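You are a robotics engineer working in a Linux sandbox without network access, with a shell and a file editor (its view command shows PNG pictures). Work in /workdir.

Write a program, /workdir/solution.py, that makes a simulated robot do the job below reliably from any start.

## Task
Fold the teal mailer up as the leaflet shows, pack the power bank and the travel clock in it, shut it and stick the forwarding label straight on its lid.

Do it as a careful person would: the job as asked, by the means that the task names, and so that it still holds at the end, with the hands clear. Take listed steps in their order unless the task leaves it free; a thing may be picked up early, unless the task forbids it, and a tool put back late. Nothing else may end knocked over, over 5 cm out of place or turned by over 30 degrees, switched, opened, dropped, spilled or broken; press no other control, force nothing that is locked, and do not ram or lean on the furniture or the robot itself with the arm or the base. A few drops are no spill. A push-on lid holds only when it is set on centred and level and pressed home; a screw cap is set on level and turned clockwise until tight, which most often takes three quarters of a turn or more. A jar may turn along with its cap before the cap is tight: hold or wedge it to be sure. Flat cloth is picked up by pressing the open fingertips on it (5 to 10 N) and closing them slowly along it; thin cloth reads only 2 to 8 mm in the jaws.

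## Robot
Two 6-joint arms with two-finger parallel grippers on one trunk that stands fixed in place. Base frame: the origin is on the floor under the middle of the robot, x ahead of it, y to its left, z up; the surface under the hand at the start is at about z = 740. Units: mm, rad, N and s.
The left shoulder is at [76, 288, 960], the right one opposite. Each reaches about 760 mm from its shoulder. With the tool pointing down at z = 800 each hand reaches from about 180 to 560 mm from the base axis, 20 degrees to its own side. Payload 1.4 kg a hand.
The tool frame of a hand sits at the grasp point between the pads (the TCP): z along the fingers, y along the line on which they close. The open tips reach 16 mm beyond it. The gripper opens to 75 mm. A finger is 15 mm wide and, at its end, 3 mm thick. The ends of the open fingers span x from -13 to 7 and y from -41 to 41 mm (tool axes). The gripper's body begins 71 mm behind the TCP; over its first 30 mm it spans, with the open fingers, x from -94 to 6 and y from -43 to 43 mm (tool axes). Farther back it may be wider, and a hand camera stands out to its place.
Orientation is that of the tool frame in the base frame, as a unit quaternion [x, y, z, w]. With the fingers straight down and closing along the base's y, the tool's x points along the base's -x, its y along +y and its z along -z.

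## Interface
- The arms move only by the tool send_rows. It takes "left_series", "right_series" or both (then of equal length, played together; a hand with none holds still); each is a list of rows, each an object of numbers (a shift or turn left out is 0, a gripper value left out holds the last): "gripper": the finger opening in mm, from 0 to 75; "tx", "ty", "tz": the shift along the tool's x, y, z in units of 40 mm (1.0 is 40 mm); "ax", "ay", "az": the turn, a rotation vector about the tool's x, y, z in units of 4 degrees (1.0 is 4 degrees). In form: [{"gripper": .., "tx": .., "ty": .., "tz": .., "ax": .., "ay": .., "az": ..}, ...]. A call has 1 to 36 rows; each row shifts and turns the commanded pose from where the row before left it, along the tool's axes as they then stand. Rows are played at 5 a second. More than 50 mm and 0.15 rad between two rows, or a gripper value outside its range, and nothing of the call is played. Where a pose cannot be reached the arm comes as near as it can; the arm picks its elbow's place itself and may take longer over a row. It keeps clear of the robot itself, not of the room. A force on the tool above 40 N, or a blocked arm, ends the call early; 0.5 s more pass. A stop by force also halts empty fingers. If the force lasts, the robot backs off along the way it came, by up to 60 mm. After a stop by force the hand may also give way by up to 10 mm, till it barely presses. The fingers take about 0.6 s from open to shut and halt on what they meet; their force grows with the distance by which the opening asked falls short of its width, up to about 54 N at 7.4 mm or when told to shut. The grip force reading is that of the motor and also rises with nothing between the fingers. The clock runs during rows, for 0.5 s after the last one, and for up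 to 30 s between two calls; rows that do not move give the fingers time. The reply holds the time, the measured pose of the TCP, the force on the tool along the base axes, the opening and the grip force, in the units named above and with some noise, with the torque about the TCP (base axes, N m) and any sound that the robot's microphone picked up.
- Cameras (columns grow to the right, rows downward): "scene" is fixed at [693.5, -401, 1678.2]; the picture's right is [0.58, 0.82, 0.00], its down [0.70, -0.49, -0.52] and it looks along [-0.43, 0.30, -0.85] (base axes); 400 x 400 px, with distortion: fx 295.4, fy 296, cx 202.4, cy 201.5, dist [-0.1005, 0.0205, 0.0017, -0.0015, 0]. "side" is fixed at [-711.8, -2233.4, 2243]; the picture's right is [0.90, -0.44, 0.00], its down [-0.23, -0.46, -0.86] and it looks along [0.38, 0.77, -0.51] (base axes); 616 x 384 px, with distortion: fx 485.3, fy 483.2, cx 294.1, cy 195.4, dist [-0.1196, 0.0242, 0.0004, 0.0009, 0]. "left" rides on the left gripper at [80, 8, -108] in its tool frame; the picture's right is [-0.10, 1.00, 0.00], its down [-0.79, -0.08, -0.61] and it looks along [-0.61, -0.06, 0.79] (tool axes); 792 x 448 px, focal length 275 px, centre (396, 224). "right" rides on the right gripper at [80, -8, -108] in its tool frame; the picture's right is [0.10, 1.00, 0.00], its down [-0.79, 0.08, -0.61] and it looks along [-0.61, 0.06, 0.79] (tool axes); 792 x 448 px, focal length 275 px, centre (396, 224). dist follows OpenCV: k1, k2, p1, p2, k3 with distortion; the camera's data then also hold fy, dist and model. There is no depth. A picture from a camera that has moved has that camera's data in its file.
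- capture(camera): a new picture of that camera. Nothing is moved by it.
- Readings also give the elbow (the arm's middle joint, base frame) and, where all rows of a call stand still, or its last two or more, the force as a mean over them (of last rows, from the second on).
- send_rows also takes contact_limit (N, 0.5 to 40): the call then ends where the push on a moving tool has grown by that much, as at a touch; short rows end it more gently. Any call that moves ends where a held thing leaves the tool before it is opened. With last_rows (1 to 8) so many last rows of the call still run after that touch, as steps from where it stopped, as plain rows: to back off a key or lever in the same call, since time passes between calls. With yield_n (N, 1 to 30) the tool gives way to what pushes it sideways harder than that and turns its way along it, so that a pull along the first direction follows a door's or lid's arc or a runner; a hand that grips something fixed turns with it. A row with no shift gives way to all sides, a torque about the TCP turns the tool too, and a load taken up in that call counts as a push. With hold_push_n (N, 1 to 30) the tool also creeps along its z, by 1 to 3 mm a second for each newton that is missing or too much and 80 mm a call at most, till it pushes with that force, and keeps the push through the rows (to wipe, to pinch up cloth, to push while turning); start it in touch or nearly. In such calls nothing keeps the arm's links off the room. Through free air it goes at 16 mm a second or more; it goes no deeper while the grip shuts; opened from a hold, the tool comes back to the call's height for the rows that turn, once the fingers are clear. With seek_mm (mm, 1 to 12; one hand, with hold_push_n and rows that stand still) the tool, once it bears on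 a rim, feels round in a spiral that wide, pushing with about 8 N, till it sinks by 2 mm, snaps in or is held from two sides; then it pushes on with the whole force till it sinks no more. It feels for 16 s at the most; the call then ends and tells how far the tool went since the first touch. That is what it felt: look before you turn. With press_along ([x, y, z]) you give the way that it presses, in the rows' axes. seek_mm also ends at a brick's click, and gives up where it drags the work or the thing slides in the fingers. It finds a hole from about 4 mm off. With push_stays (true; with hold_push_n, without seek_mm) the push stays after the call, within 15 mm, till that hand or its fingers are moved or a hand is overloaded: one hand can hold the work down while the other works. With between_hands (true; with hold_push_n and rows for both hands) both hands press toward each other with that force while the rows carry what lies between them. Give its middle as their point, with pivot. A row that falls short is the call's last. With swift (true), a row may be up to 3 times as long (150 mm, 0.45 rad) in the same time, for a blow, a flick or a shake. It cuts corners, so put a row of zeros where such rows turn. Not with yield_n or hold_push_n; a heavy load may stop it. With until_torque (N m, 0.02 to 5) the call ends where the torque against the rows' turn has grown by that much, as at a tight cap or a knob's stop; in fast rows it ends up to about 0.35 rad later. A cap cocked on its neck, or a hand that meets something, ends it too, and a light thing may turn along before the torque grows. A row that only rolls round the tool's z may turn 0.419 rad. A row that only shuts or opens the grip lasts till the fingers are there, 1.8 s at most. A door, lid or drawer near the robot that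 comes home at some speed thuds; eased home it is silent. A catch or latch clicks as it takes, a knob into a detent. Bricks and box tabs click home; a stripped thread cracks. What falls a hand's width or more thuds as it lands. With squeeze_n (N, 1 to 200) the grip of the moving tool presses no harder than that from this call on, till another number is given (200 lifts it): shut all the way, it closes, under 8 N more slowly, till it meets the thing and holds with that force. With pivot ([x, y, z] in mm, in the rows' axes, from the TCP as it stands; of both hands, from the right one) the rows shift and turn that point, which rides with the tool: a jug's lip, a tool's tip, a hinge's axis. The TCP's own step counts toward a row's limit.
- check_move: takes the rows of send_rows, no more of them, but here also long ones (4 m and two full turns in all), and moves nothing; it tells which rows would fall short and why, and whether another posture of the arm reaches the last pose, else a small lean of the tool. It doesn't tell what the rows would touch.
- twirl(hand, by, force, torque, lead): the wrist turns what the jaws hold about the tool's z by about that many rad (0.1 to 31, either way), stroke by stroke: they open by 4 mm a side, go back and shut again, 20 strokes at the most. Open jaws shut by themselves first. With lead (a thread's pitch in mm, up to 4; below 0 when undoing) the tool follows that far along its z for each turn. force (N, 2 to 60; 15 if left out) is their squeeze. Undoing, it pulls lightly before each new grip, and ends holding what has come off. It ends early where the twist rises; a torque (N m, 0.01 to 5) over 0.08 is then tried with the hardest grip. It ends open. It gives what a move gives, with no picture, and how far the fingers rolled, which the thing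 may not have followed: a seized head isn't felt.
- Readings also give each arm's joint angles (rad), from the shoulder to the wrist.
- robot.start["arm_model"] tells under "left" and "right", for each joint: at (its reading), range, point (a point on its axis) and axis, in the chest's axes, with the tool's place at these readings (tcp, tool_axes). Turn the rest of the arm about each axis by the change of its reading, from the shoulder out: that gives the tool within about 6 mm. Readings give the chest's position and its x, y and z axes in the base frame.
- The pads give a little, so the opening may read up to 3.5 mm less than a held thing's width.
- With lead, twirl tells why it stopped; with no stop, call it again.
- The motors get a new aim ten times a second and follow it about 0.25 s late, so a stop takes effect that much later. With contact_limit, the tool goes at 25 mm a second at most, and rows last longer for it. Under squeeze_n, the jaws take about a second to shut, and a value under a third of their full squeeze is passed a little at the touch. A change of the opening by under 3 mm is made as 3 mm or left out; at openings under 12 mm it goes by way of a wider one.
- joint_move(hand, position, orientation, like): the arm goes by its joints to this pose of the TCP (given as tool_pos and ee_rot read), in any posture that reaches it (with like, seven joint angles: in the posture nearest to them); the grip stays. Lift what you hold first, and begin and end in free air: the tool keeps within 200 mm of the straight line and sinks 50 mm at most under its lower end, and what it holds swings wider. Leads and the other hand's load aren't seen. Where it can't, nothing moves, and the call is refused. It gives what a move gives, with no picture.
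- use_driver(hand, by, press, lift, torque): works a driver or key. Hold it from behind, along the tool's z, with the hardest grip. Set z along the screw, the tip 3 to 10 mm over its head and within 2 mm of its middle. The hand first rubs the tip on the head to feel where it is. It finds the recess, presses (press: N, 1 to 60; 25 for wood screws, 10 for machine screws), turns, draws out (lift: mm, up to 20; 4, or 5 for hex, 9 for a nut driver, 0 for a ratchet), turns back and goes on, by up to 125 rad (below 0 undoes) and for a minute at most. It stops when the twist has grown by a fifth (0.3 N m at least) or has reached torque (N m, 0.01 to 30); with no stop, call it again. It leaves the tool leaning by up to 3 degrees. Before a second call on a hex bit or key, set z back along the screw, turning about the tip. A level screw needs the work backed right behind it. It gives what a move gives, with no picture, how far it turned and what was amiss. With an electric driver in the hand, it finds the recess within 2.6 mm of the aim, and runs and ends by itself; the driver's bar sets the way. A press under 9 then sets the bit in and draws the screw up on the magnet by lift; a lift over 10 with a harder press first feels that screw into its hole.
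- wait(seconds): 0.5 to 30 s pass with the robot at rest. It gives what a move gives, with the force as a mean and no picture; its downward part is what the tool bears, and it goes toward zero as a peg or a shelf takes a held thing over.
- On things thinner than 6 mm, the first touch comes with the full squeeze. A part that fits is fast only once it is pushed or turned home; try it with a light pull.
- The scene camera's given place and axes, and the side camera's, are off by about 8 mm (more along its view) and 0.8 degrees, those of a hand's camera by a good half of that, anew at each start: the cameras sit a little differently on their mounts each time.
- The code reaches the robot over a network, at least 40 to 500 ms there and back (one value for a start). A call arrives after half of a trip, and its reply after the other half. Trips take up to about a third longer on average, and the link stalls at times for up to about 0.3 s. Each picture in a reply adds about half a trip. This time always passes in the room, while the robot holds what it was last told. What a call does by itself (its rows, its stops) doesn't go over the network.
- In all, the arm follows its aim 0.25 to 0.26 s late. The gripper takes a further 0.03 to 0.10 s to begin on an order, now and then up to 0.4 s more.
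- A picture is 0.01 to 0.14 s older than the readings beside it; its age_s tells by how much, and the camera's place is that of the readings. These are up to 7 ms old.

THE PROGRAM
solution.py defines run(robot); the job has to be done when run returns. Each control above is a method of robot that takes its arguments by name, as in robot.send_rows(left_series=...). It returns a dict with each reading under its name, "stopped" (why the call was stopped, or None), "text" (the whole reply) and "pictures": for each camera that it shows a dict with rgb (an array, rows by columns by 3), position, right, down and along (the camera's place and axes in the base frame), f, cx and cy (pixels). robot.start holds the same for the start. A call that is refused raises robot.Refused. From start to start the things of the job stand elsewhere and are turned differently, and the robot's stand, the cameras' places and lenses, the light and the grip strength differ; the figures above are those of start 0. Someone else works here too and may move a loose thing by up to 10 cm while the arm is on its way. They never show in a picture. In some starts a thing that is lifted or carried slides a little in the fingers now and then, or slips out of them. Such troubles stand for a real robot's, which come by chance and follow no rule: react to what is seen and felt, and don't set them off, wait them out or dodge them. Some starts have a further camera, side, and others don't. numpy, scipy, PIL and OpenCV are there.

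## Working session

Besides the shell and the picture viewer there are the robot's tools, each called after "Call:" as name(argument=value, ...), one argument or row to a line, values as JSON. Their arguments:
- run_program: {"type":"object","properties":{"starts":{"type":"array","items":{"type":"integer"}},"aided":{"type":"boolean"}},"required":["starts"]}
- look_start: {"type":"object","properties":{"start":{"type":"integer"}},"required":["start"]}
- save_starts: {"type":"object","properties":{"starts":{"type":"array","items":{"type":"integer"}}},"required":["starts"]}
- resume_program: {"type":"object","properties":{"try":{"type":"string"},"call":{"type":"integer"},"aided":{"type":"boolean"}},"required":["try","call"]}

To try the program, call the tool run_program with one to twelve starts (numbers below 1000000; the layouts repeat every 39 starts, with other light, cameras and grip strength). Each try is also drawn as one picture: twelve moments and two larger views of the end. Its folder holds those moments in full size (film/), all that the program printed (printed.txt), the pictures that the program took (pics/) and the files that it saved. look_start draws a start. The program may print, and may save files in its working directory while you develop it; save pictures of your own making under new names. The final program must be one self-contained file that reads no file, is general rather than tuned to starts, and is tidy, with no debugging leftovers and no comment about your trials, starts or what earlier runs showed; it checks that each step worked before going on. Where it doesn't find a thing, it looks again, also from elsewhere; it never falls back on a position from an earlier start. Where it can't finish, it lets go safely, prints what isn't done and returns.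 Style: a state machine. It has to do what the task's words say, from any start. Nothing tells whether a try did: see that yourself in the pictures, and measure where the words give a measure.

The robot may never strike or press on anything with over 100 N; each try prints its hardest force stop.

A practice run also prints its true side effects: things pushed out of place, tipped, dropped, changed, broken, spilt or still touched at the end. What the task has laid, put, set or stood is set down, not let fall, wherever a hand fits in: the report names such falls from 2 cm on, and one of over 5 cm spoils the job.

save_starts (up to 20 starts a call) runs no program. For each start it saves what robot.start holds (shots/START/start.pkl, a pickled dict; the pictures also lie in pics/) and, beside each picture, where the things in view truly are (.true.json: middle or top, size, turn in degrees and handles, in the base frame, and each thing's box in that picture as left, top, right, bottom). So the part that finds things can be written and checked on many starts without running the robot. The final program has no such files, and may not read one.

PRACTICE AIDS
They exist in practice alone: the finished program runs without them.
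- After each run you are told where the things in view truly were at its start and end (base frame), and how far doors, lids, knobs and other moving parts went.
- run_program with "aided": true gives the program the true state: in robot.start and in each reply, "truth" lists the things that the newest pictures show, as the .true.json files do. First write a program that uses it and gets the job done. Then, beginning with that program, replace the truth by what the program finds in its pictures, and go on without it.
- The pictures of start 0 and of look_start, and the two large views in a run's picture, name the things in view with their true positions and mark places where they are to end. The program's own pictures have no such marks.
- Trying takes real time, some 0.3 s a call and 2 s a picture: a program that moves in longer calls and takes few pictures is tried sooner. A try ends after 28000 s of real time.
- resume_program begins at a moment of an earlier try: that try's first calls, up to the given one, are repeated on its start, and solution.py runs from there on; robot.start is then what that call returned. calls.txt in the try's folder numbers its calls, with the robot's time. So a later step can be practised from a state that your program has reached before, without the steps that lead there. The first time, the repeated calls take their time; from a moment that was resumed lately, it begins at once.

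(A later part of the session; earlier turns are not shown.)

```bash
cd /workdir && cat src/bench.py; cat tmp/fake.py; cat tmp/all.sh; cat tmp/fb2.py
```

```text
# ---------------------------------------------------------------- looking, playing strokes and shifting the mailer

Load = namedtuple('Load', 'thing stroke points')


class Bench:
    """The robot at its table, with what it believes."""
    HOME = np.array([230.0, 330.0, 960.0])
    OUTLOOKS = (((320, 230, 990), 10, 65), ((300, 170, 980), 0, -5), ((330, 260, 975), 0, -60))

    def __init__(self, robot):
        self.rig = Rig(robot)
        self.arms = self.rig.arms
        self.belief = Belief({hand: arm.model for hand, arm in self.arms.items()})
        self.planner = Planner(self.arms, self.belief)
        self.hold, self.anchor, self.latest = None, None, None
        self.loads = {}

    # ---- going about

    @property
    def free_hands(self):
        return [hand for hand in HANDS if hand not in self.loads and not (self.hold and self.hold.hand == hand)]

    def travel(self, hand, goal, opening):
        arm, load = self.arms[hand], self.loads.get(hand)
        path = self.planner.route(hand, goal, max(arm.width, 0 if load else opening), load and load.points)
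        self.rig.play({hand: (arm.commands(path), None if load else opening)}, rest=2)

    def go_home(self, hand):
        goal = frame(DOWN, self.HOME * (1, SIDE[hand], 1))
        if apart(self.arms[hand].tool, goal)[0] > 30:
            self.travel(hand, goal, WIDE)

    def stand_back(self, hands=HANDS):
        for hand in hands:
            if hand in self.free_hands:
                self.go_home(hand)

    # ---- looking

    def overview(self):
        """Pictures of the whole table, from high above it."""
        shots = []
        for place, pitch, yaw in self.OUTLOOKS:
            goals = {hand: frame(rot_z(SIDE[hand] * yaw) @ rot_y(-pitch) @ DOWN, np.multiply(place, (1, SIDE[hand], 1)))
                     for hand in self.free_hands}
            self.rig.play({hand: self.rig.along(hand, goal, WIDE, step=28, angle=6) for hand, goal in goals.items()}, rest=3)
            shots += [self.rig.shot(hand) for hand in goals]
        return shots

    def outlooks(self, hands, target, worth, **ranges):
        """Worth, hand and tool frame of some views of a target, the best first."""
        options = [(worth(shot), hand, tool) for hand in hands for tool, shot in self.planner.views(hand, target, **ranges)]
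        return sorted(options, key=lambda option: -option[0])

    def view(self, outlooks):
        """Take a picture from the best of some outlooks."""
        if not outlooks:
            raise Setback('no camera can get a view')
        _, hand, tool = outlooks[0]
        self.travel(hand, tool, WIDE)
        return self.rig.shot(hand)

    def gaze(self, hand, target, nearest=180):
        """Take a picture of a target from as nearly above it as may be."""
        ranges = dict(steepness=(40, 88), distance=(nearest, 300))
        return self.view(self.outlooks([hand], target, lambda shot: unit(shot.camera[:3, 3] - target)[2], **ranges))

    def learn(self, shots, start=None, reaches=(16, 10, 6), least=0.62):
        """Fit the belief to pictures, if they bear it out."""
        mean, cov, found = self.belief.interpret(shots, start, reaches)
        agreement = np.concatenate([edges.agreement() for edges in found])
        if len(agreement) >= 20 and agreement.mean() > least:
            self.belief.adopt(mean, cov)
            return True
        return False

    def locate(self, shot, reach, turns):
        """Find the mailer in a picture, within some reach and turns of where it is believed to be."""
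        steps = np.arange(-reach, reach + 1, 50.0)
        start = self.belief.mean.copy()
        self.belief.aim(shot, start)
        place = cover([shot], self.belief.shape, self.belief.place + list(itertools.product(steps, steps, turns)))
        start[Belief.PLACE.start + np.array([0, 1, 5])] = place
        return self.learn([shot], start, (30, 20, 14, 9, 6), 0.68)

    def notice(self, shot, shift=2.0, twist=0.6):
        """Follow the mailer in a picture, however it has moved. Gives whether the picture made sense."""
        self.belief.loosen(shift, twist, 2.0)
        edges = len(self.belief.edges(shot, self.belief.mean).points)
        if edges < 25 or self.learn([shot]):
            return True
        before = self.belief.cov.copy()
        self.belief.loosen(12, 4, 10)
        if self.learn([shot], reaches=(28, 18, 12, 6), least=0.68):
            return True
        self.belief.loosen(60, 25, 0)
        if edges > 120 and not self.hold and self.locate(shot, 100, (-30, 0, 30)):
            return True
        self.belief.cov = before
        return False

    def look(self, hand, shift=2.0, twist=0.6):
        """Look from where a hand is; if that makes no sense, look from elsewhere and come back."""
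        arm = self.arms[hand]
        tool, opening = arm.tool, arm.opening
        if self.notice(self.rig.shot(hand), shift, twist):
            return
        place = self.belief.place
        if not any(self.notice(self.gaze(hand, self.belief.box()[:3, 3])) for _ in range(2)):
            raise Setback('the mailer does not look as it should')
        if self.belief.lies_at(place):
            self.travel(hand, tool, opening)

    def inspect(self, name, tolerance):
        """Whether looking makes the angle of a crease known to some degrees. A hand lets go if the other cannot see it."""
        panel = BLANK.index[name]
        weights = np.eye(Belief.SIZE)[Belief.SHAPE.start + panel]
        for attempt in range(4):
            if self.belief.doubt(name) <= tolerance:
                break
            target = apply(self.belief.box() @ BLANK.frames(self.belief.shape)[panel], (*BLANK.outlines[panel].mean(0), 0))
            options = self.outlooks(self.free_hands, target, lambda shot: self.belief.gain(shot, weights), steepness=(20, 80), count=12)
            if self.hold and (attempt > 1 or not options or options[0][0] < self.belief.doubt(name) - tolerance):
                self.release()
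            elif options:
                self.notice(self.view(options), 1, 0.3)
        return self.belief.doubt(name) <= tolerance

    # ---- strokes

    def leg(self, stroke, name, part=slice(None), openings=None, **options):
        leg, box = stroke.legs[name], self.belief.box()
        if openings is None and stroke.hand not in self.loads:
            openings = leg.openings[part]
        self.rig.move(stroke.hand, box @ leg.poses[part], openings, rotate(box[:3, :3], leg.forces[part]), leg.point, **options)

    def arrive(self, stroke, name, part=slice(None), tolerance=1.2, **options):
        """Play a leg and end exactly at its last pose."""
        leg = stroke.legs[name]
        self.leg(stroke, name, part, rest=2, **options)
        self.rig.settle(stroke.hand, self.belief.box() @ leg.poses[part][-1], leg.point, tolerance)

    def follow(self, stroke, name, part=slice(None), tolerance=4.0, most=22.0, offset=np.zeros(3), **options):
        """Play a leg pose by pose, making up for how far the card holds the fingers back. Gives that amount."""
        leg, box, arm = stroke.legs[name], self.belief.box(), self.arms[stroke.hand]
        for pose, opening, force in list(zip(box @ leg.poses, leg.openings, rotate(box[:3, :3], leg.forces)))[part]:
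            for _ in range(3):
                self.rig.move(stroke.hand, frame(None, offset) @ pose, opening, force, leg.point, step=7.5, **options)
                error = apply(pose, leg.point) - apply(arm.tool, leg.point)
                offset = offset + 0.8 * error
                offset *= min(1, most / np.linalg.norm(offset))
                if np.linalg.norm(error) < tolerance:
                    break
            if np.linalg.norm(error) > 32:
                raise Setback(f'something holds the {stroke.hand} hand back')
        return offset

    def press(self, stroke, name, **options):
        """Play a leg by its forces, never asking for a pose far beyond what the fingers have met."""
        leg, box, arm = stroke.legs[name], self.belief.box(), self.arms[stroke.hand]
        for pose, force in zip(box @ leg.poses, rotate(box[:3, :3], leg.forces)):
            ahead = (apply(pose, leg.point) - apply(arm.tool, leg.point)) @ unit(force)
            self.rig.move(stroke.hand, frame(None, -max(ahead - 2, 0) * unit(force)) @ pose, None, force, leg.point, **options)

    def choose(self, families, hand, planned=None):
        stroke = self.planner.best(families, hand, planned)
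        if stroke is None:
            raise Setback(f'the {hand} hand has no room for its stroke')
        return stroke

    def approach(self, stroke, tolerance=1.2):
        """Go to a stroke's start, look again, and come up close."""
        near, before, self.latest = stroke.legs['near'], self.belief.place, stroke
        self.stand_back([OTHER[stroke.hand]])
        self.travel(stroke.hand, self.belief.box() @ near.poses[0], near.openings[0])
        self.look(stroke.hand)
        if np.linalg.norm((self.belief.place - before) / (15, 15, 6)) > 1:
            raise Setback('the mailer has moved')
        stroke.reshape(self.belief.shape)
        self.arrive(stroke, 'near', slice(1, None), tolerance)

    def shut_on(self, hand, least, most):
        """Check that the shut fingers hold something of the right thickness."""
        if self.arms[hand].width >= most:
            self.rig.pause(1.5)
        if not least < self.arms[hand].width < most:
            raise Setback(f'the {hand} fingers missed their hold')

    # ---- holding and shifting the mailer

    def take(self, hold):
        """Have a hand hold the mailer, by a wall between its fingers or by pressing on it."""
        if hold.same(self.hold):
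            return
        self.release()
        self.approach(hold, 2 if 'in' in hold.legs else 3)
        box, arm = self.belief.box(), self.arms[hold.hand]
        self.anchor = box @ hold.legs['press'].poses[-1]
        if 'in' in hold.legs:
            self.arrive(hold, 'in', step=10)
            self.rig.grip(hold.hand, 0, rest=3, squeeze_n=200)
            self.shut_on(hold.hand, 1, 13)
            self.anchor = self.anchor @ inverse(box @ hold.legs['in'].poses[-1]) @ arm.tool
            self.belief.expect('front', hold.shapes[-1, BLANK.index['front']], 2)
            self.belief.lift(0, 1)
        else:
            self.leg(hold, 'press', rest=1)
        self.hold = hold

    def bear(self, share=1.0):
        """Bring the holding hand to its anchor, bearing down with a share of its push."""
        leg = self.hold.legs['press']
        forces = share * np.c_[[0.4, 0.8, 1]] * leg.forces[-1]
        self.rig.move(self.hold.hand, [self.anchor] * 3, None, forces, leg.point, step=10, angle=3, rest=2)

    def steer(self, motion):
        """Move the held mailer from its place by a motion in the base frame, and keep it there."""
        goal = motion @ self.anchor
        self.rig.move(self.hold.hand, goal, step=8, angle=3, rest=2)
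        self.rig.settle(self.hold.hand, goal)

    def release(self):
        if self.hold:
            hold, self.hold = self.hold, None
            self.rig.move(hold.hand, self.anchor, rest=1)
            if 'in' in hold.legs:
                self.rig.grip(hold.hand, 30)
                self.rig.move(hold.hand, backed(self.arms[hold.hand].tool, 65))
            else:
                self.rig.move(hold.hand, lifted(self.anchor, [10, 55]))
            self.belief.loosen(2, 0.6, 2)
            self.belief.lift(0, 0)

    def carry(self, place, handles, wanted):
        """Slide the mailer toward a place by one of its walls, as far as one hold can."""
        places = self.planner.passage(place)
        hold, count = self.planner.handle(handles, places, [self.hold, wanted])
        self.take(hold)
        self.stand_back()
        grip = inverse(self.belief.box()) @ self.anchor
        goals = box_at(places[:count]) @ grip
        self.rig.move(hold.hand, goals, step=14, angle=4, rest=2)
        self.rig.settle(hold.hand, goals[-1])
        reached = self.arms[hold.hand].tool @ inverse(grip)
        self.belief.put((*reached[:2, 3], heading(reached[:3, 0])), 3, 1)
        self.belief.lift(0, 1)
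        self.anchor = self.belief.box() @ grip

    def drag(self, place, friction=0.6, slip=0.2):
        """Drag the flat mailer toward a place under two fingertips, one stretch of the way."""
        self.release()
        start, places = self.belief.place, self.planner.passage(place)
        holds, count = self.planner.draggers(DRAGS, places)
        for hold in holds:
            if hold.gap_to(self.arms[OTHER[hold.hand]].balls) < 30:
                self.go_home(OTHER[hold.hand])
            self.travel(hold.hand, self.belief.box() @ hold.legs['near'].poses[0], 0)
        self.look(holds[0].hand)
        if not self.belief.lies_at(start):
            return
        start, places = self.belief.place, places[:count]
        track = np.concatenate([np.linspace(a, b, 4)[1:] for a, b in zip([start, *places], places)])
        track, presses, pulls = start + (1 + slip) * (track - start), {}, {}
        for hold in holds:
            leg, arm = hold.legs['press'], self.arms[hold.hand]
            poses = box_at(np.r_[[start], track]) @ leg.poses[-1]
            steps = np.diff(apply(poses, leg.point), axis=0)
            forces = leg.forces[-1] - friction * leg.forces[-1, 2] * steps / np.maximum(np.linalg.norm(steps, axis=1, keepdims=True), 1.5)
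            presses[hold.hand] = self.rig.along(hold.hand, self.belief.box() @ np.r_[hold.legs['near'].poses[1:], leg.poses],
                                                0, np.r_[[0 * UP], leg.forces], leg.point)
            pulls[hold.hand] = arm.joint_path(poses[1:]), forces, leg.point
        self.rig.play(presses, rest=1)
        self.belief.put(places[-1], 14, 5)
        self.rig.play({hand: (self.arms[hand].commands(*pull), None) for hand, pull in pulls.items()}, rest=2)
        self.rig.play({hand: self.rig.along(hand, lifted(arm.tool, [3, 12, 50])) for hand, arm in self.arms.items()}, rest=2)
        self.look(holds[0].hand)
from g1 import *
import time, traceback
class FLens(Lens):
    def __init__(s,p):
        Lens.__init__(s,p); s.k=list(p.get('dist',[0]*5))
    def project(s,P):
        f=P[...,:2]/np.maximum(P[...,2:],1); r=np.minimum((f**2).sum(-1,keepdims=True),1.5)
        return f*(1+s.k[0]*r+s.k[1]*r*r)*s.focal+s.centre
class FShot:
    def __init__(s,p):
        s.lens=FLens(p); s.camera=frame(np.array([p['right'],p['down'],p['along']]).T,p['position']); s.image=np.ascontiguousarray(p['rgb'][...,:3])
    def hidden(s,P): return np.zeros(P.shape[:-1],bool)
def ground(job,st):
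    g=Ground([FShot(p) for p in st['pictures'].values()],job.belief.box()@BLANK.frames(job.belief.shape),job.planner.blocks.values())
    free=g.room>0
    free[:int((470-60)/6),:int((500+780)/6)]=True
    g.room=6*ndimage.distance_transform_edt(ndimage.binary_fill_holes(free)); g.right=(0,min(np.polyval(g.right,450),-520)); g.near=(0,min(np.polyval(g.near,0),310)); return g
class FRig(Rig):
    calls=rows=shots=0
    def play(s,moves,rest=0,**o):
        s.calls+=1
        for h,(c,op) in moves.items():
            a=s.arms[h]; st=a.even(c,op); s.rows+=len(st)+rest; a.q=a.q_command=st[-1][0]; a.width=a.opening=st[-1][1]
        return True
    def pause(s,t): pass
    def shot(s,h): s.shots+=1; return Shot(s.arms[h],s.arms[h].q,[a.balls[0] for a in s.arms.values()])
Arm.commands=lambda s,path,forces=None,point=None: np.array(path).reshape(-1,6)
Thing.stays=lambda s,*a:True
class Robot:
    class Refused(Exception): pass
def text(st): return st.hand[0]+' '+' '.join(f'{k}={v[0]:.0f}' for k,v in st.values.items())+f' m={st.margin:.0f}' if st else '-'
RESULT=dict(front_earL=24)
class Fake(Job):
    def __init__(s,n,verbose):
        r=Robot(); r.start=st=pickle.load(open(f'/workdir/shots/{n}/start.pkl','rb')); Job.__init__(s,r); s.rig.__class__=FRig; s.verbose=verbose; s.notes=[]; s.n=n
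        s.T=T=truths(n); m=T['teal mailer']; s.belief.put((*m['centre'][:2],m['yaw']),1,1)
        for i in s.items:
            t=T[i.name]; i.pose=frame(rot_z(t['yaw']),(*t['centre'][:2],TABLE_Z)); s.planner.blocks[i.name]=i.block
        l,f=T['forwarding label'],T.get('label feeder')
        away=np.subtract(l['centre'],f['centre']) if f else rot_z(l['yaw']-90)[:,0]
        yaw=max((l['yaw']+k for k in (90,270)),key=lambda a:rot_z(a)[:2,0]@away[:2])
        s.label.pose=frame(rot_z(yaw),(*l['centre'][:2],FEEDER_TOP)); s.planner.blocks['feeder']=Block(s.label.pose@frame(None,(-49,0,-38)),(60,60,38))
        s.planner.ground=ground(s,st); s.state=State.RAISE_EAR; s.least={}
        for h in HANDS: s.rig.move(h,frame(DOWN,s.HOME*(1,SIDE[h],1)),WIDE)
    def say(s,*a):
        if s.verbose: print(*a)
    def step(s,state):
        s.say('==',state.name,f'{time.process_time():.0f}s',s.rig.calls); s.pending=state; s.visits[state]+=1
        if state.name==os.environ.get('STOP'): return State.DONE
        if s.visits[state]>14: raise Setback('loop')
        return getattr(s,state.name.lower())()
    def notice(s,*a): return True
    def inspect(s,*a): return True
    def shut_on(s,*a): pass
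    def check_load(s): pass
    def seat(s,st): s.rig.clicks=2; Job.seat(s,st)
    def spot(s,t,shots): s.planner.blocks.setdefault(t.name,t.block) if t is not s.label else 0; return True
    def inside(s,item,shot):
        x=-SLOT if not s.packed else SLOT; s.packed[item.name]=np.array([(x+d,0,17) for d in range(-20,20)]); return True
    def see_label(s,pose,hinge=None):
        s.gaze('right',pose[:3,3],215); return np.eye(4)
    def expect(s,**k):
        for n,a in k.items(): s.belief.expect(n,81 if n=='back' and 'back_earL' in k else a,1)
    def choose(s,*a):
        st=Job.choose(s,*a); s.say('  stroke',text(st)); s.least[s.pending.name]=min(s.least.get(s.pending.name,99),st.margin); return st
    def take(s,hold):
        if not hold.same(s.hold): s.say('  take',text(hold)); s.notes.append('t')
        Job.take(s,hold)
    def carry(s,p,*a): b=s.belief.place; s.notes.append('s'); Job.carry(s,p,*a); s.say('  carry',b,p,s.belief.place)
    def drag(s,p): b=s.belief.place; s.notes.append('d'); Job.drag(s,p); s.say('  drag',b,p,s.belief.place)
    def set_aside(s):
        i=s.loads['right'].thing; Job.set_aside(s); s.say('  parked',i.name,i.pose[:2,3]); s.notes.append('P')
    def grasp(s,*a):
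        st=Job.grasp(s,*a); s.say('  grasp',a[0].name,text(st[1])); return st
def one(n,verbose=False):
    t=time.process_time(); j=Fake(n,verbose); err=''
    try: j.run()
    except Exception as e: err=f'{j.pending.name}: {e} '+' '.join(f'{x.name}' for x in traceback.extract_tb(e.__traceback__)[3:])
    print(n,f'{time.process_time()-t:.0f}s calls {j.rig.calls}+{j.rig.shots} rows {j.rig.rows}',dict(Counter(j.notes)),{k:round(float(v),1) for k,v in j.least.items() if v<4},err,flush=True); return j
if __name__=='__main__':
    a=sys.argv[1:]; v='-v' in a
    for n in [int(x) for x in a if x!='-v'] or range(39): j=one(n,v)
#!/bin/bash
cd /workdir/tmp; export OMP_NUM_THREADS=1 OPENBLAS_NUM_THREADS=1
L=${@:-$(seq 0 38)}; echo $L | tr ' ' '\n' | xargs -P 2 -n 1 python3 fake.py > all.txt 2>&1; sort -n all.txt | cut -c1-200
from why import *
from fake import Fake
from lay import draw
os.environ['STOP']='FOLD_BACK'; ims=[]
def mk(ear,side,sg,**k): return Family(wall_stroke(ear,aloft=True,end=k.pop('end',156)),side=[side],along=[100*sg],**{**dict(lean=range(-38,-13,6),slope=[50],middle=[0],last=[-25]),**k})
fams={'now':('right',FOLD_BACK.works[0]),'left':('left',mk('back_earL',1,-1)),'last':('right',mk('back_earR',-1,1,last=(-45,-25,-5,15))),'middle':('right',mk('back_earR',-1,1,middle=(-15,0,15),last=(-40,-25,-10))),'lean':('right',mk('back_earR',-1,1,lean=range(-50,-7,6)))}
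for n in map(int,sys.argv[1:]):
    j=Fake(n,False); j.run(); P=j.planner; shape=j.belief.shape; print(n,j.belief.place)
    with P.ignoring(i.name for i in j.items):
      for key,(hand,fam) in fams.items():
        places=np.array(list(itertools.product(range(340,501,15),range(-200,201,25),range(-170,-95,8) if hand=='right' else range(-84,-10,8))),float)
        cl=P.clearance(places,shape); cost,poses=fam.outline(shape); out=[]; arm=P.arms[hand]
        for p,c in zip(places[cl>8],cl[cl>8]):
            q,sp=arm.model.solve(box_at(p)@poses,exact=False)
            if sp.min(1).max()<0: continue
            bg=P.body_gap(Bulk.centres(arm.chain.forward(q[:,8:]),0.)).min(1); m=np.minimum(sp.min(1),bg-12)
            if m.max()>-8: out.append((min(m.max(),c/2),c,p))
        out.sort(key=lambda o:-o[0]); print(' ',key,len(out),sum(o[0]>3 for o in out))
        for m,c,p in out[:9:3]:
            sc,mg,w,h=P.pair([fam],FOLD_BACK.holds,box_at(p),shape,hand); print('     ',p,round(m),round(c),round(mg),text(w),text(h), w and round(P.clearance(p,w.shapes)))
            if not w: why(j,[fam],hand,1,p)
```

```bash
cd /workdir && cat src/strokes.py; cat tmp/why.py; cat tmp/ed.py
```

```text
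# ---------------------------------------------------------------- strokes
#
# Most strokes are laid out in a crease's frame: x out along the unfolded panel, y along the crease, z the way
# it folds. The fingers close across the crease. 'side' is the end of the crease that the camera faces, 'lean'
# tilts the hand toward its camera, 'roll' tilts it the way the panel folds.

LYING = 25.0


def length_of(name):
    return {'outer': WALL, 'front': FRONT_END - FLOOR_Y, 'tuck': TUCK_END - TUCK_Y}.get(name.rstrip('RL'), 50.6)


def side_panels(end):
    return [name + end for name in ('outer', 'top', 'inner', 'front_ear', 'back_ear')]


def across(side, lean, roll):
    return rot_y(-roll) @ pointing(-UP, vectors(0, side, 0)) @ rot_y(-lean)


def fingertip(lean, offset=0.0):
    """The tool point that touches first when the hand leans; offset picks a finger."""
    return vectors(np.clip(0.4 * lean, -4, 4), offset, 16)


def pinch_stroke(name, push=12.0, gap=6.0):
    """One fingertip bears on the card behind a crease and slides up to it; the other rolls the flap up by its edge."""
    length, touches = length_of(name), (name, BLANK.names[BLANK.parent[BLANK.index[name]]])

    def build(shape, side, lean, along):
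        crease, start = BLANK.crease(name, shape), shape[BLANK.index[name]]
        caught = length * sin(start) + CARD / 2

        def leg(rolls, heights, opening, press=0.0, inward=0.0, free=0.0):
            rolls, span = np.asarray(rolls, float), np.maximum(opening, length - 2)
            angles = np.degrees(np.arcsin(np.minimum((span * sin(rolls) + caught * cos(rolls)) / length, 0.95)))
            inner = length * cos(angles) + caught * sin(rolls) - (span - free) * cos(rolls)
            poses = crease @ placed(across(side, lean, rolls), vectors(inner, along, heights), fingertip(lean, -side * span / 2))
            return Leg(poses, opening, BLANK.changed(shape, **{name: angles}), fingertip(lean, -side * 28), touches,
                       push * np.asarray(press), -UP - inward * crease[:3, 0])
        rolls = np.array([0, 3, 7, 11, 15, 19, 24, 30, 36, 42]) * (1 - start / 80)
        return 0.05 * np.abs(lean - 10), {
            'near': leg(-2.4, [55, 9], WIDE, free=gap),
            'press': leg(-2.4, [5, 1, -2, -2, 0, 0, 0], WIDE, [0, 0, 0, 0, 0.3, 0.65, 1], free=gap),
            'shut': leg([-2.4], 0, WIDE - gap - 3, 1, 0.15),
            'roll': leg(rolls, 0, np.maximum(63 - 3 * np.arange(10), 45), 1, 0.15),
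            'open': leg([20, 13], 0, np.array([55, WIDE]), 0.7, free=np.array([0, gap])),
            'leave': leg([13, 8], [25, 60], WIDE, free=gap)}
    return build


def press_stroke(touches, height=0.0, opening=0.0, push=8.0):
    """The fingertips press down on level card."""
    def build(shape, x, y, facing, lean):
        def leg(heights, press=0.0):
            poses = placed(rot_z(facing) @ across(1, lean, 0), vectors(x, y, height + heights), fingertip(lean))
            return Leg(poses, opening, shape, fingertip(lean), touches, press)
        return 0.04 * np.abs(lean - 10), {
            'near': leg(np.array([50, 10])),
            'press': leg(np.array([4, 1, -1, -1, 0, 0, 0, 0]), push * np.array([0, 0, 0, 0.15, 0.3, 0.55, 0.8, 1]))}
    return build


def held(name, lean, side, along, depth, angles):
    """The tool's frame, in a crease's frame, with a flap between its fingers."""
    reach = length_of(name) - depth
    return placed(across(side, lean, angles - 90), vectors(reach * cos(angles), along, reach * sin(angles)), fingertip(lean))


def bite_legs(name, shape, side, lean, along, slope, aloft=False):
    """The fingers come down a slope, one under a raised flap and one over it, and shut. Also gives their depth."""
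    length, crease, start = length_of(name), BLANK.crease(name, shape), shape[BLANK.index[name]]
    R, point = across(side, lean, slope - 90), fingertip(lean)
    depth = 22.0 if aloft else np.minimum(24, (length * sin(start) - 7.5) / sin(slope))
    opening = 54.0 if aloft else 36.0
    aside = opening / 2 - (27 if name == 'tuck' else 6 if aloft else np.clip((start - 10) / 4, 2, 16))
    u = length * cos(start) - depth * cos(slope) - aside * sin(slope)
    z = length * sin(start) - depth * sin(slope) + aside * cos(slope)
    way, depth = np.array([60, 34]), np.minimum(depth + 5 * (not aloft), 24)
    outside = (u + way * cos(slope), z + way * sin(slope)) if start > 30 or aloft else (u + 26, z + np.array([40, 0]))
    return depth, {
        'near': Leg(crease @ placed(R, vectors(outside[0], along, outside[1]), point), opening, shape),
        'in': Leg(crease @ placed(R, vectors(u, along, z), point), opening, shape, touches=(name,)),
        'shut': Leg(crease @ held(name, lean, side, along, depth, slope), 0.0, shape, touches=(name,))}


def wall_stroke(ear, end=156, rest=92, aloft=False, push=16):
    """A hand takes an ear by its faces, and by it folds the ear's wall right over and back upright."""
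    wall = ear.split('_')[0]

    def build(shape, side, lean, along, slope, middle, last):
        depth, legs = bite_legs(ear, shape, side, lean, along, slope, aloft)

        def leg(angles, opening=0.0, back=0.0, press=0.0):
            bends = middle + np.where(angles < 90, slope - middle, 1.1 * (middle - last)) * cos(angles)
            poses = BLANK.crease(ear, BLANK.changed(shape, **{wall: angles})) @ held(ear, lean, side, along, depth, bends)
            part = Leg(backed(poses, back), opening, BLANK.changed(shape, **{wall: angles, ear: bends}),
                       touches=(ear, 'wing' + ear[-1]), press=press)
            part.alone = True
            return part
        start = shape[BLANK.index[wall]]
        for part in legs.values():
            part.raised = 16.0 * (aloft and start < 30)
        legs.update(over=leg(np.linspace(start + 14, end - 12, 10), press=np.linspace(1, 4, 10)),
                    iron=leg(np.full(3, end), press=push * np.array([0.5, 0.8, 1])),
                    back=leg(np.linspace(end - 16, rest, 4), press=np.linspace(5, 1, 4)),
                    leave=leg(np.array([rest, rest]), 36.0, [15, 50]))
        return 0.08 * np.abs(slope - 35) + 0.05 * np.abs(last) + 0.05 * aloft * np.abs(lean + 26), legs
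    return build


def flap_stroke(name, end=154, push=16):
    """A hand takes a raised flap by its faces, folds it right over and brings it back upright."""
    def build(shape, side, lean, along):
        start = shape[BLANK.index[name]]
        depth, legs = bite_legs(name, shape, side, lean, along, start)

        def leg(angles, opening=0.0, back=0.0, press=0.0):
            poses = BLANK.crease(name, shape) @ held(name, lean, side, along, depth, angles)
            return Leg(backed(poses, back), opening,
                       BLANK.changed(shape, **{name: angles}), touches=(name,), press=press)
        legs.update(over=leg(np.linspace(start + 24, end - 10, 6), press=np.linspace(1, 4, 6)),
                    iron=leg(np.full(3, end), press=push * np.array([0.5, 0.8, 1])),
                    back=leg(np.linspace(end - 16, 92, 4), press=np.linspace(5, 1, 4)),
                    leave=leg(np.array([90, 90]), 36.0, [15, 50]))
        return 0.05 * np.abs(lean), legs
    return build


def clamp_stroke(name, push, upright=None):
    """A hand takes a standing wall, or a rolled side, by its faces, and bears down on it."""
    layers, touches = (3.4, side_panels(name[-1])) if name.startswith('outer') else (0.0, (name,))

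    def build(shape, side, lean, along):
        crease, start = BLANK.crease(name, shape) @ frame(None, (-layers, 0, 0)), shape[BLANK.index[name]]

        def leg(angle, back, opening, press=0.0):
            poses = backed(crease @ held(name, lean, side, along, 24, angle), back)
            return Leg(poses, opening, BLANK.changed(shape, **{name: angle}), touches=touches, press=press)
        return 0.05 * np.abs(lean - 10), {
            'near': leg(start, [70, 42], 30.0), 'in': leg(start, [0], 30.0), 'press': leg(upright or start, [0], 0.0, push)}
    return build


def poke_stroke(name, end, rest=78, sink=0.0, radius=37.0):
    """The shut fingertips push a flap to an end angle, and let it come back to rest."""
    point, sense = np.array([0, 0, 12.0]), np.sign(end - rest)

    def build(shape, up, along, lean, twist, first, last):
        crease, start = BLANK.crease(name, shape), shape[BLANK.index[name]]

        def leg(angles, gap, press=0.0, back=0.0):
            slopes, aside = first + (last - first) * np.clip(angles / 130, 0, 1), sense * gap
            R = across(up, lean, slopes - 90) @ rot_z(twist)
            place = vectors(radius * cos(angles) + aside * sin(angles), along, radius * sin(angles) - aside * cos(angles))
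            way = rotate(crease[:3, :3], vectors(-sin(angles), 0, cos(angles))) - sink * np.clip(angles / 45 - 1.5, 0, 1)[:, None] * UP
            poses = backed(crease @ placed(R, place, point), back)
            return Leg(poses, 0.0, BLANK.changed(shape, **{name: angles}), point, (name,) * int(np.min(gap) < 10), press, way)
        over, back = np.linspace(start, end, 9), np.linspace(0.78 * end + 0.22 * rest, rest, 4)
        return 0.05 * np.abs(first + 35) + 0.04 * np.abs(last - 45) + 0.06 * np.abs(lean - 35), {
            'near': leg(np.array([start, start]), np.array([24, 22]), back=[45, 0]),
            'over': leg(over, 6, np.clip((over - start) / 25, 0, 1)),
            'back': leg(back, 6, (back - rest) / 70),
            'leave': leg(np.array([rest, rest]), 9, back=[5, 55])}
    return build


def roll_stroke(end, moment=160.0):
    """One fingertip rolls a side up and over while the other backs its outer wall.

    Then the two shut on it and the hand rocks inward, which drags the inner wall down till its tabs go home.
    """
    panels = side_panels(end)[:3]

    def build(shape, side, lean, along):
        crease, shape = BLANK.crease(panels[0], shape), BLANK.changed(shape, front=88.0, back=88.0)
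        start = [shape[BLANK.index[name]] for name in panels]

        def leg(angles, load=0.0, drag=0.0, gap=3.0, back=0.0):
            outer, top, inner = np.minimum(np.maximum(angles, start), (90, 90, 180)).T
            inner = np.minimum(inner, 254 - outer - top)
            flap = outer + top + inner
            radius = np.interp(flap, [42, 104, 150, 215, 254], [44, 36, 33, 33, 44])
            slopes = np.interp(flap, [50, 100, 150, 205, 242], [35, 58, 58, 70, 90])
            u = WALL * cos(outer) + 7 * cos(outer + top) + radius * cos(flap) + gap * sin(flap)
            z = WALL * sin(outer) + 7 * sin(outer + top) + radius * sin(flap) - gap * cos(flap)
            backing = (3 + gap - u * sin(outer) + z * cos(outer)) / cos(outer - slopes)
            opening = np.where(flap > 140, np.minimum(backing, WIDE), np.clip(z - 25, 4, 50))
            poses = crease @ placed(across(side, lean, slopes - 90), vectors(u, along, z), fingertip(lean, -side * opening / 2))
            lever = np.where(top > 25, radius + 7 * (inner < 20), np.hypot(u, z))
            way = vectors(-sin(flap) * (flap < 180), 0, cos(flap)) + drag * vectors(cos(flap), 0, sin(flap))
            return Leg(backed(poses, back), opening, BLANK.changed(shape, **dict(zip(panels, (outer, top, inner)))),
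                       fingertip(lean), panels, load * moment / lever, rotate(crease[:3, :3], way))

        def rock(angles, opening, press=0.0, lever=0.0, back=0.0):
            middle, astride = vectors(-3.5, 0, 40), placed(across(side, lean, 0), vectors(-3.5, along, 16), fingertip(lean))
            poses = crease @ placed(rot_y(-np.array(angles, float)), middle, middle) @ astride
            rolled = BLANK.changed(shape, **dict.fromkeys(panels, 90.0))
            part = Leg(backed(poses, back), opening, rolled, fingertip(lean, -side * lever), side_panels(end), press)
            part.alone = True
            return part
        rise = [(12, 0, 0), (24, 0, 0), (38, 2, 2), (52, 4, 4), (66, 6, 6), (80, 7, 6), (90, 8, 6), (90, 30, 8)]
        return 0.06 * np.abs(lean - 20), {
            'near': leg([(5, 0, 0)] * 2, gap=3 if sum(start) < LYING else 12, back=[70, 30]),
            'up': leg(rise, load=1) if sum(start) < 140 else leg(rise, gap=12),
            'over': leg([(90, 50, 10), (90, 70, 12), (90, 88, 16), (90, 90, 32)], load=1),
            'down': leg([(90, 90, 48), (90, 90, 62), (90, 90, 74)], load=1, drag=1),
            'wide': rock([10], 28.0), 'level': rock([2], 0.0, 10.0, 30), 'seat': rock([6, 11, 16], 0.0, 15.0, 80),
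            'ease': rock([4], 0.0), 'loose': rock([0], 24.0), 'leave': rock([0, 0], 30.0, back=[0, 75])}
    return build


def nudge_stroke(end, radius=125.0, upright=104.0):
    """The shut fingertips push the back wall upright, from behind a wing."""
    point, s = np.array([0, 0, 12.0]), 1 if end == 'R' else -1

    def build(shape, lean, slope, twist):
        crease, start = BLANK.crease('back', shape), shape[BLANK.index['back']]

        def leg(angles, gap, back=0.0):
            angles = np.asarray(angles, float)
            place = vectors(radius * cos(angles) + gap * sin(angles), -s * 108, radius * sin(angles) - gap * cos(angles))
            poses = crease @ placed(across(-s, lean, slope - 90) @ rot_z(twist), place, point)
            return Leg(backed(poses, back), 0.0, BLANK.changed(shape, back=angles),
                       point, ('wing' + end,))
        return 0.05 * np.abs(slope - 50), {
            'near': leg([start, start], 20, [50, 0]), 'push': leg(np.linspace(start, upright, 4), 6),
            'leave': leg([84, 84], 20, [0, 50])}
    return build


def thing_stroke(pose, half, slack=20.0):
    """A hand takes a flat thing across its width, or sets it down; the pose is that of its underside."""
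    def build(shape, facing, lean, tilt, skew, along):
        R = rot_z(skew) @ rot_y(tilt) @ across(facing, lean, 0)
        opening = np.minimum(2 * half[0] + slack + 0.8 * np.abs(skew), WIDE)
        grip = pose @ placed(R, vectors(0, along - 4 * facing * sin(lean), 3.5 + (half[0] + 6) * np.abs(sin(tilt))), fingertip(lean))

        def leg(heights, press=0.0):
            return Leg(frame(None, np.reshape(heights, (-1, 1)) * UP) @ grip, opening, shape, fingertip(lean), ('floor',), press)
        return 0.05 * np.abs(lean - 25) + 0.6 * np.abs(tilt) + 0.3 * np.abs(skew) + 0.1 * np.abs(along), {
            'near': leg([85, 30]), 'in': leg([10, 7, 4, 2, 0], np.array([0, 0, 0, 0, 1]))}
    return build


def tuck_stroke(end=110.0):
    """A hand takes the tuck flap by its faces and folds it forward while the lid leans back."""
    def build(shape, side, lean, along, slope, back):
        depth, legs = bite_legs('tuck', shape, side, lean, along, slope, aloft=True)

        def leg(lids, tucks, opening=0.0, away=0.0, press=0.0):
            both = BLANK.changed(shape, lid=lids, tuck=tucks)
            poses = BLANK.crease('tuck', both) @ held('tuck', lean, side, along, depth, tucks)
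            return Leg(backed(poses, away), opening, both, touches=('tuck',), press=press)
        t = np.linspace(0.25, 1, 4)
        legs.update(over=leg(-back * t, slope + (end - slope) * t, press=5),
                    back=leg(-back * (1 - t), end * (1 - 0.45 * t), press=4 * (1 - t)),
                    leave=leg(0 * back, np.full(2, 0.55 * end), 36.0, [15, 50]))
        return 0.05 * np.abs(lean) + 0.2 * back, legs
    return build


def curl_stroke(name, radius=36.0, push=4.0, rest=90):
    """One fingertip rolls a flap over; the other gets behind the panel that bears it, and the two shut on both."""
    touches = (name, 'lid', 'tuck')

    def build(shape, side, lean, along, first, last):
        crease, start = BLANK.crease(name, shape), shape[BLANK.index[name]]

        def leg(angles, gap, press=0.0, back=0.0):
            angles = np.asarray(angles, float)
            slopes = first + (last - first) * np.clip(angles / 130, 0, 1)
            reach, give = np.interp(angles, [20, 80], [radius + 4, radius]), np.interp(angles, [0, 25, 80, 115], [0, 10, 10, 0])
            u, z = reach * cos(angles) + gap * sin(angles), reach * sin(angles) - gap * cos(angles) + give * (gap < 10)
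            opening = np.interp(angles, [95, 140, 180], [radius + 22, radius * sin(140) + 6, 0]) + 4 * (angles > 165)
            poses = crease @ placed(across(side, lean, slopes - 90), vectors(u, along, z), fingertip(lean, -side * opening / 2))
            way = rotate(crease[:3, :3], vectors(-sin(angles), 0, cos(angles) * (angles < 90)))
            return Leg(backed(poses, back), opening, BLANK.changed(shape, **{name: angles}),
                       fingertip(lean), touches, press, way)
        over, back = np.linspace(start, 145, 8), np.linspace(150, rest, 4)
        return 0.05 * np.abs(first + 20) + 0.2 * np.abs(last) + 0.04 * np.abs(np.abs(lean) - 30), {
            'near': leg([start, start], np.array([20, 14]), back=[45, 0]),
            'over': leg(over, 3, push * np.clip((over - start) / 25, 0, 1)),
            'shut': leg([160, 172], 2),
            'back': leg(back, 3, push * (back - rest) / 70),
            'leave': leg([rest, rest], 14, back=[5, 55])}
    return build


def close_stroke(bend=117.0, radius=37.0, behind=50.0):
    """One finger bends the tuck in and the other lowers the lid, till the tuck is behind the front wall; then it presses."""
    chord = radius * cos(bend) + CARD / 2 * sin(bend) + behind, radius * sin(bend) + CARD / 2 * (1 - cos(bend))
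    span, pitch = np.hypot(*chord), np.degrees(np.arctan2(*chord))

    def build(shape, side, lean, along):
        def leg(lids, tucks, pitches, opening, place, finger, inward=0.0, down=0.0, back=0.0):
            lids, tucks = np.broadcast_arrays(np.asarray(lids, float), np.asarray(tucks, float))
            both, opening = BLANK.changed(shape, lid=lids, tuck=tucks), np.asarray(opening, float)
            R, crease = across(side, lean, -90 - np.asarray(pitches)), BLANK.crease('tuck', both)
            poses = crease @ placed(R, vectors(place[0], along, place[1]), fingertip(lean, finger * side * opening / 2))
            way = rotate(crease[..., :3, :3], vectors(-np.asarray(inward), 0, down))
            return Leg(backed(poses, back), opening, both, fingertip(lean), ('lid', 'tuck'), 1.0, way)

        def on_tuck(lids, tucks, gap=CARD / 2, **rest):
            tucks = np.asarray(tucks, float)
            place = radius * cos(tucks) + gap * sin(tucks), radius * sin(tucks) - gap * cos(tucks)
            opening = span + 0.45 * (bend - np.maximum(tucks, 92))
            return leg(lids, tucks, np.interp(tucks, [45, 100], [0, pitch]), opening, place, -1, **rest)

        def on_lid(lids, pitches, opening, **rest):
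            return leg(lids, 90.0, pitches, opening, (-behind, -CARD / 2), 1, **rest)
        lid, tuck = shape[BLANK.index['lid']], shape[BLANK.index['tuck']]
        return 0.05 * np.abs(lean) + 0.05 * np.abs(along), {
            'near': on_tuck(lid, [tuck, tuck], np.array([14, 10]), back=[50, 0]),
            'over': on_tuck(lid + np.linspace(0, 12, 5), np.linspace(tuck, 96, 5), inward=[0, 1.5, 3.5, 5, 5], down=[0, 0.5, 0.5, 0, -0.5]),
            'shut': on_tuck(lid + 14, [(96 + bend) / 2, bend], inward=4.5),
            'swing': on_tuck(np.linspace(lid + 14, 50, 4)[1:], np.full(3, bend), inward=[4, 3.5, 3], down=1.2),
            'lower': on_tuck([56, 63, 69], np.full(3, bend), inward=3, down=1.2),
            'press': on_lid([71, 74, 82, 92, 92], [58, 72, 80, 80, 80], [span, span + 6, 72, 72, 72], inward=[1.5, 0, 0, 0, 0], down=[3, 3.5, 4, 5, 8]),
            'leave': on_lid([90, 90], 80, 72, back=[12, 70])}
    return build


LABEL = np.array([35.0, 50.0])
LABEL_BITE, OVERHANG = 17.0, 24.0
LID_TOP, FEEDER_TOP = WALL + CARD / 2, TABLE_Z + 75
LABEL_PLACE = frame(rot_z(-90), (17.0, 1.0, LID_TOP))


def label_grip(side, lean, slope, place):
    return placed(across(side, lean, slope - 90), place, fingertip(lean))


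def peel_stroke(edge):
    """The fingers bend the label's overhang up between them and peel it off; edge is the feeder's, x pointing off it."""
    def build(shape, side, lean, slope, along):
        def leg(slopes, out, opening, up=0.0, pull=0.0):
            poses = edge @ label_grip(side, lean, slopes, vectors(out * cos(slopes), along, out * sin(slopes) + up))
            return Leg(poses, opening, shape, fingertip(lean), press=pull, way=edge[:3, :3] @ vectors(cos(70), 0, sin(70)))
        bends, steep = slope * np.array([1, 0.8, 0.55, 0]), np.maximum(slope, [40, 55, 55])
        depths, gaps = np.minimum(OVERHANG * cos(bends) - 11, OVERHANG - LABEL_BITE), 2 * OVERHANG * sin(bends)
        return 0.15 * np.abs(slope - 25) + 0.12 * np.abs(lean), {
            'near': leg(slope, np.array([70, 36]), gaps[..., :1] + 22),
            'in': leg(slope, depths[..., :1], gaps[..., :1] + 22),
            'shut': leg(slope, depths, gaps),
            'peel': leg(steep, OVERHANG - LABEL_BITE, 0.0, pull=np.array([3, 5, 6])),
            'lift': leg(steep[..., -1:], np.array([17, 24, 34, 42]), 0.0, np.array([11, 30, 47, 65]), np.array([5, 4, 2, 0]))}
    return build


def lay_stroke(shape, side, lean, slope, along):
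    """A hand lays the label on the lid, its drooping far corner first, and draws its finger out from under it."""
    def leg(heights, opening, out=0.0):
        slack = np.minimum(heights, 50) ** 2 / 170 * (opening == 0)
        place = vectors(LABEL[0] - LABEL_BITE + out - 0.9 * slack, along - 0.44 * np.sign(along) * slack, heights)
        return Leg(LABEL_PLACE @ label_grip(side, lean, slope, place), opening, shape, fingertip(lean), BLANK.names)
    return 0.3 * (slope - 20), {
        'near': leg(np.array([90, 72]), 0.0),
        'down': leg(np.array([58, 46, 34, 20, 5.5]), 0.0),
        'out': leg(np.array([7, 7, 12, 45]), 10.0, np.array([2, 20, 45, 60]))}
from ck import *
def nm(i): return ('finger%d'%(i%18) if i<36 else 'palm%d'%(i-36) if i<len(Bulk.HAND) else 'arm%d'%(i-len(Bulk.HAND)))
def explain(s,bx,P):
    arm=P.arms[s.hand]; out=[]
    for n,leg in s.legs.items():
        base=frame(None,leg.raised*UP)@bx
        q,spare=arm.model.solve(base@leg.poses,exact=False);balls=Bulk.centres(arm.model.links(q),leg.openings)
        urged=q+arm.model.strain(q,rotate(bx[:3,:3],leg.forces),leg.point)
        card=(BLANK.gaps(base@BLANK.frames(leg.shape),balls)-Bulk.RADII+2)*Bulk.CARE;card[:,leg.touches,:Bulk.FINGERS]=np.inf
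        room=P.work_gaps(balls);i=np.unravel_index(card.argmin(),card.shape);j=np.unravel_index(room.argmin(),room.shape)
        jt=np.minimum(q-arm.chain.limits[:,0],arm.chain.limits[:,1]-q)[spare.argmin()].argmin()
        out+=[(spare.min(),f'{n} spare j{jt}@{spare.argmin()}'),(arm.model.spare(urged).min()+4,n+' urged'),(card.min(),f'{n} card@{i[0]} {BLANK.names[i[1]]} {nm(i[2])}'),(room.min(),f'{n} room@{j[0]} {nm(j[1])}'),(P.body_gap(Bulk.centres(arm.chain.forward(urged),leg.openings)).min(),n+' body')]
    out.append((s.gap_to(P.arms[OTHER[s.hand]].balls)-7,'other'))
    return '; '.join(f'{v:.0f} {t}' for v,t in sorted(out)[:3])
def why(j,fams,hand,k=4,place=None,shape=None):
    P=j.planner; bx=j.belief.box() if place is None else box_at(place); shape=j.belief.shape if shape is None else shape; out=[]
    for fam in fams:
        cost,poses=fam.outline(shape); spare=P.arms[hand].model.solve(bx@poses,exact=False)[1].min(1)
        for r in np.argsort(-spare)[:400]:
            s=P.rate(Stroke(fam,r,hand,shape),bx); s.alone=s.margin; s.margin=min(s.margin,s.gap_to(P.arms[OTHER[hand]].balls)-7 if place is None else 99); out.append(s)
    for s in sorted(out,key=lambda s:-s.margin)[:k]: print('  ',text(s),'|',explain(s,bx,P))
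if __name__=='__main__':
    for run,call,fams,hand in (('115_start44',196,FOLD_EAR['back_earR'].works,'right'),('115_start46',331,FOLD_BACK.works,'right'),('115_start49',378,NUDGE['L'],'left')):
        j=loadck(run,call); print(run,j.belief.place,text(j.hold),{k:round(j.belief.angle(k)) for k in BLANK.names if abs(j.belief.angle(k))>3}); why(j,fams,hand)
def sub(path, a, b, count=1):
    path='/workdir/src/'+path+'.py'; s = open(path).read(); assert a in s, (path, a); open(path, 'w').write(s.replace(a, b, count))
def swap(path, start, end, new):
    path='/workdir/src/'+path+'.py'; s = open(path).read(); i=s.index(start); j=s.index(end,i+len(start)) if end else len(s); open(path,'w').write(s[:i]+new+s[j:])
```

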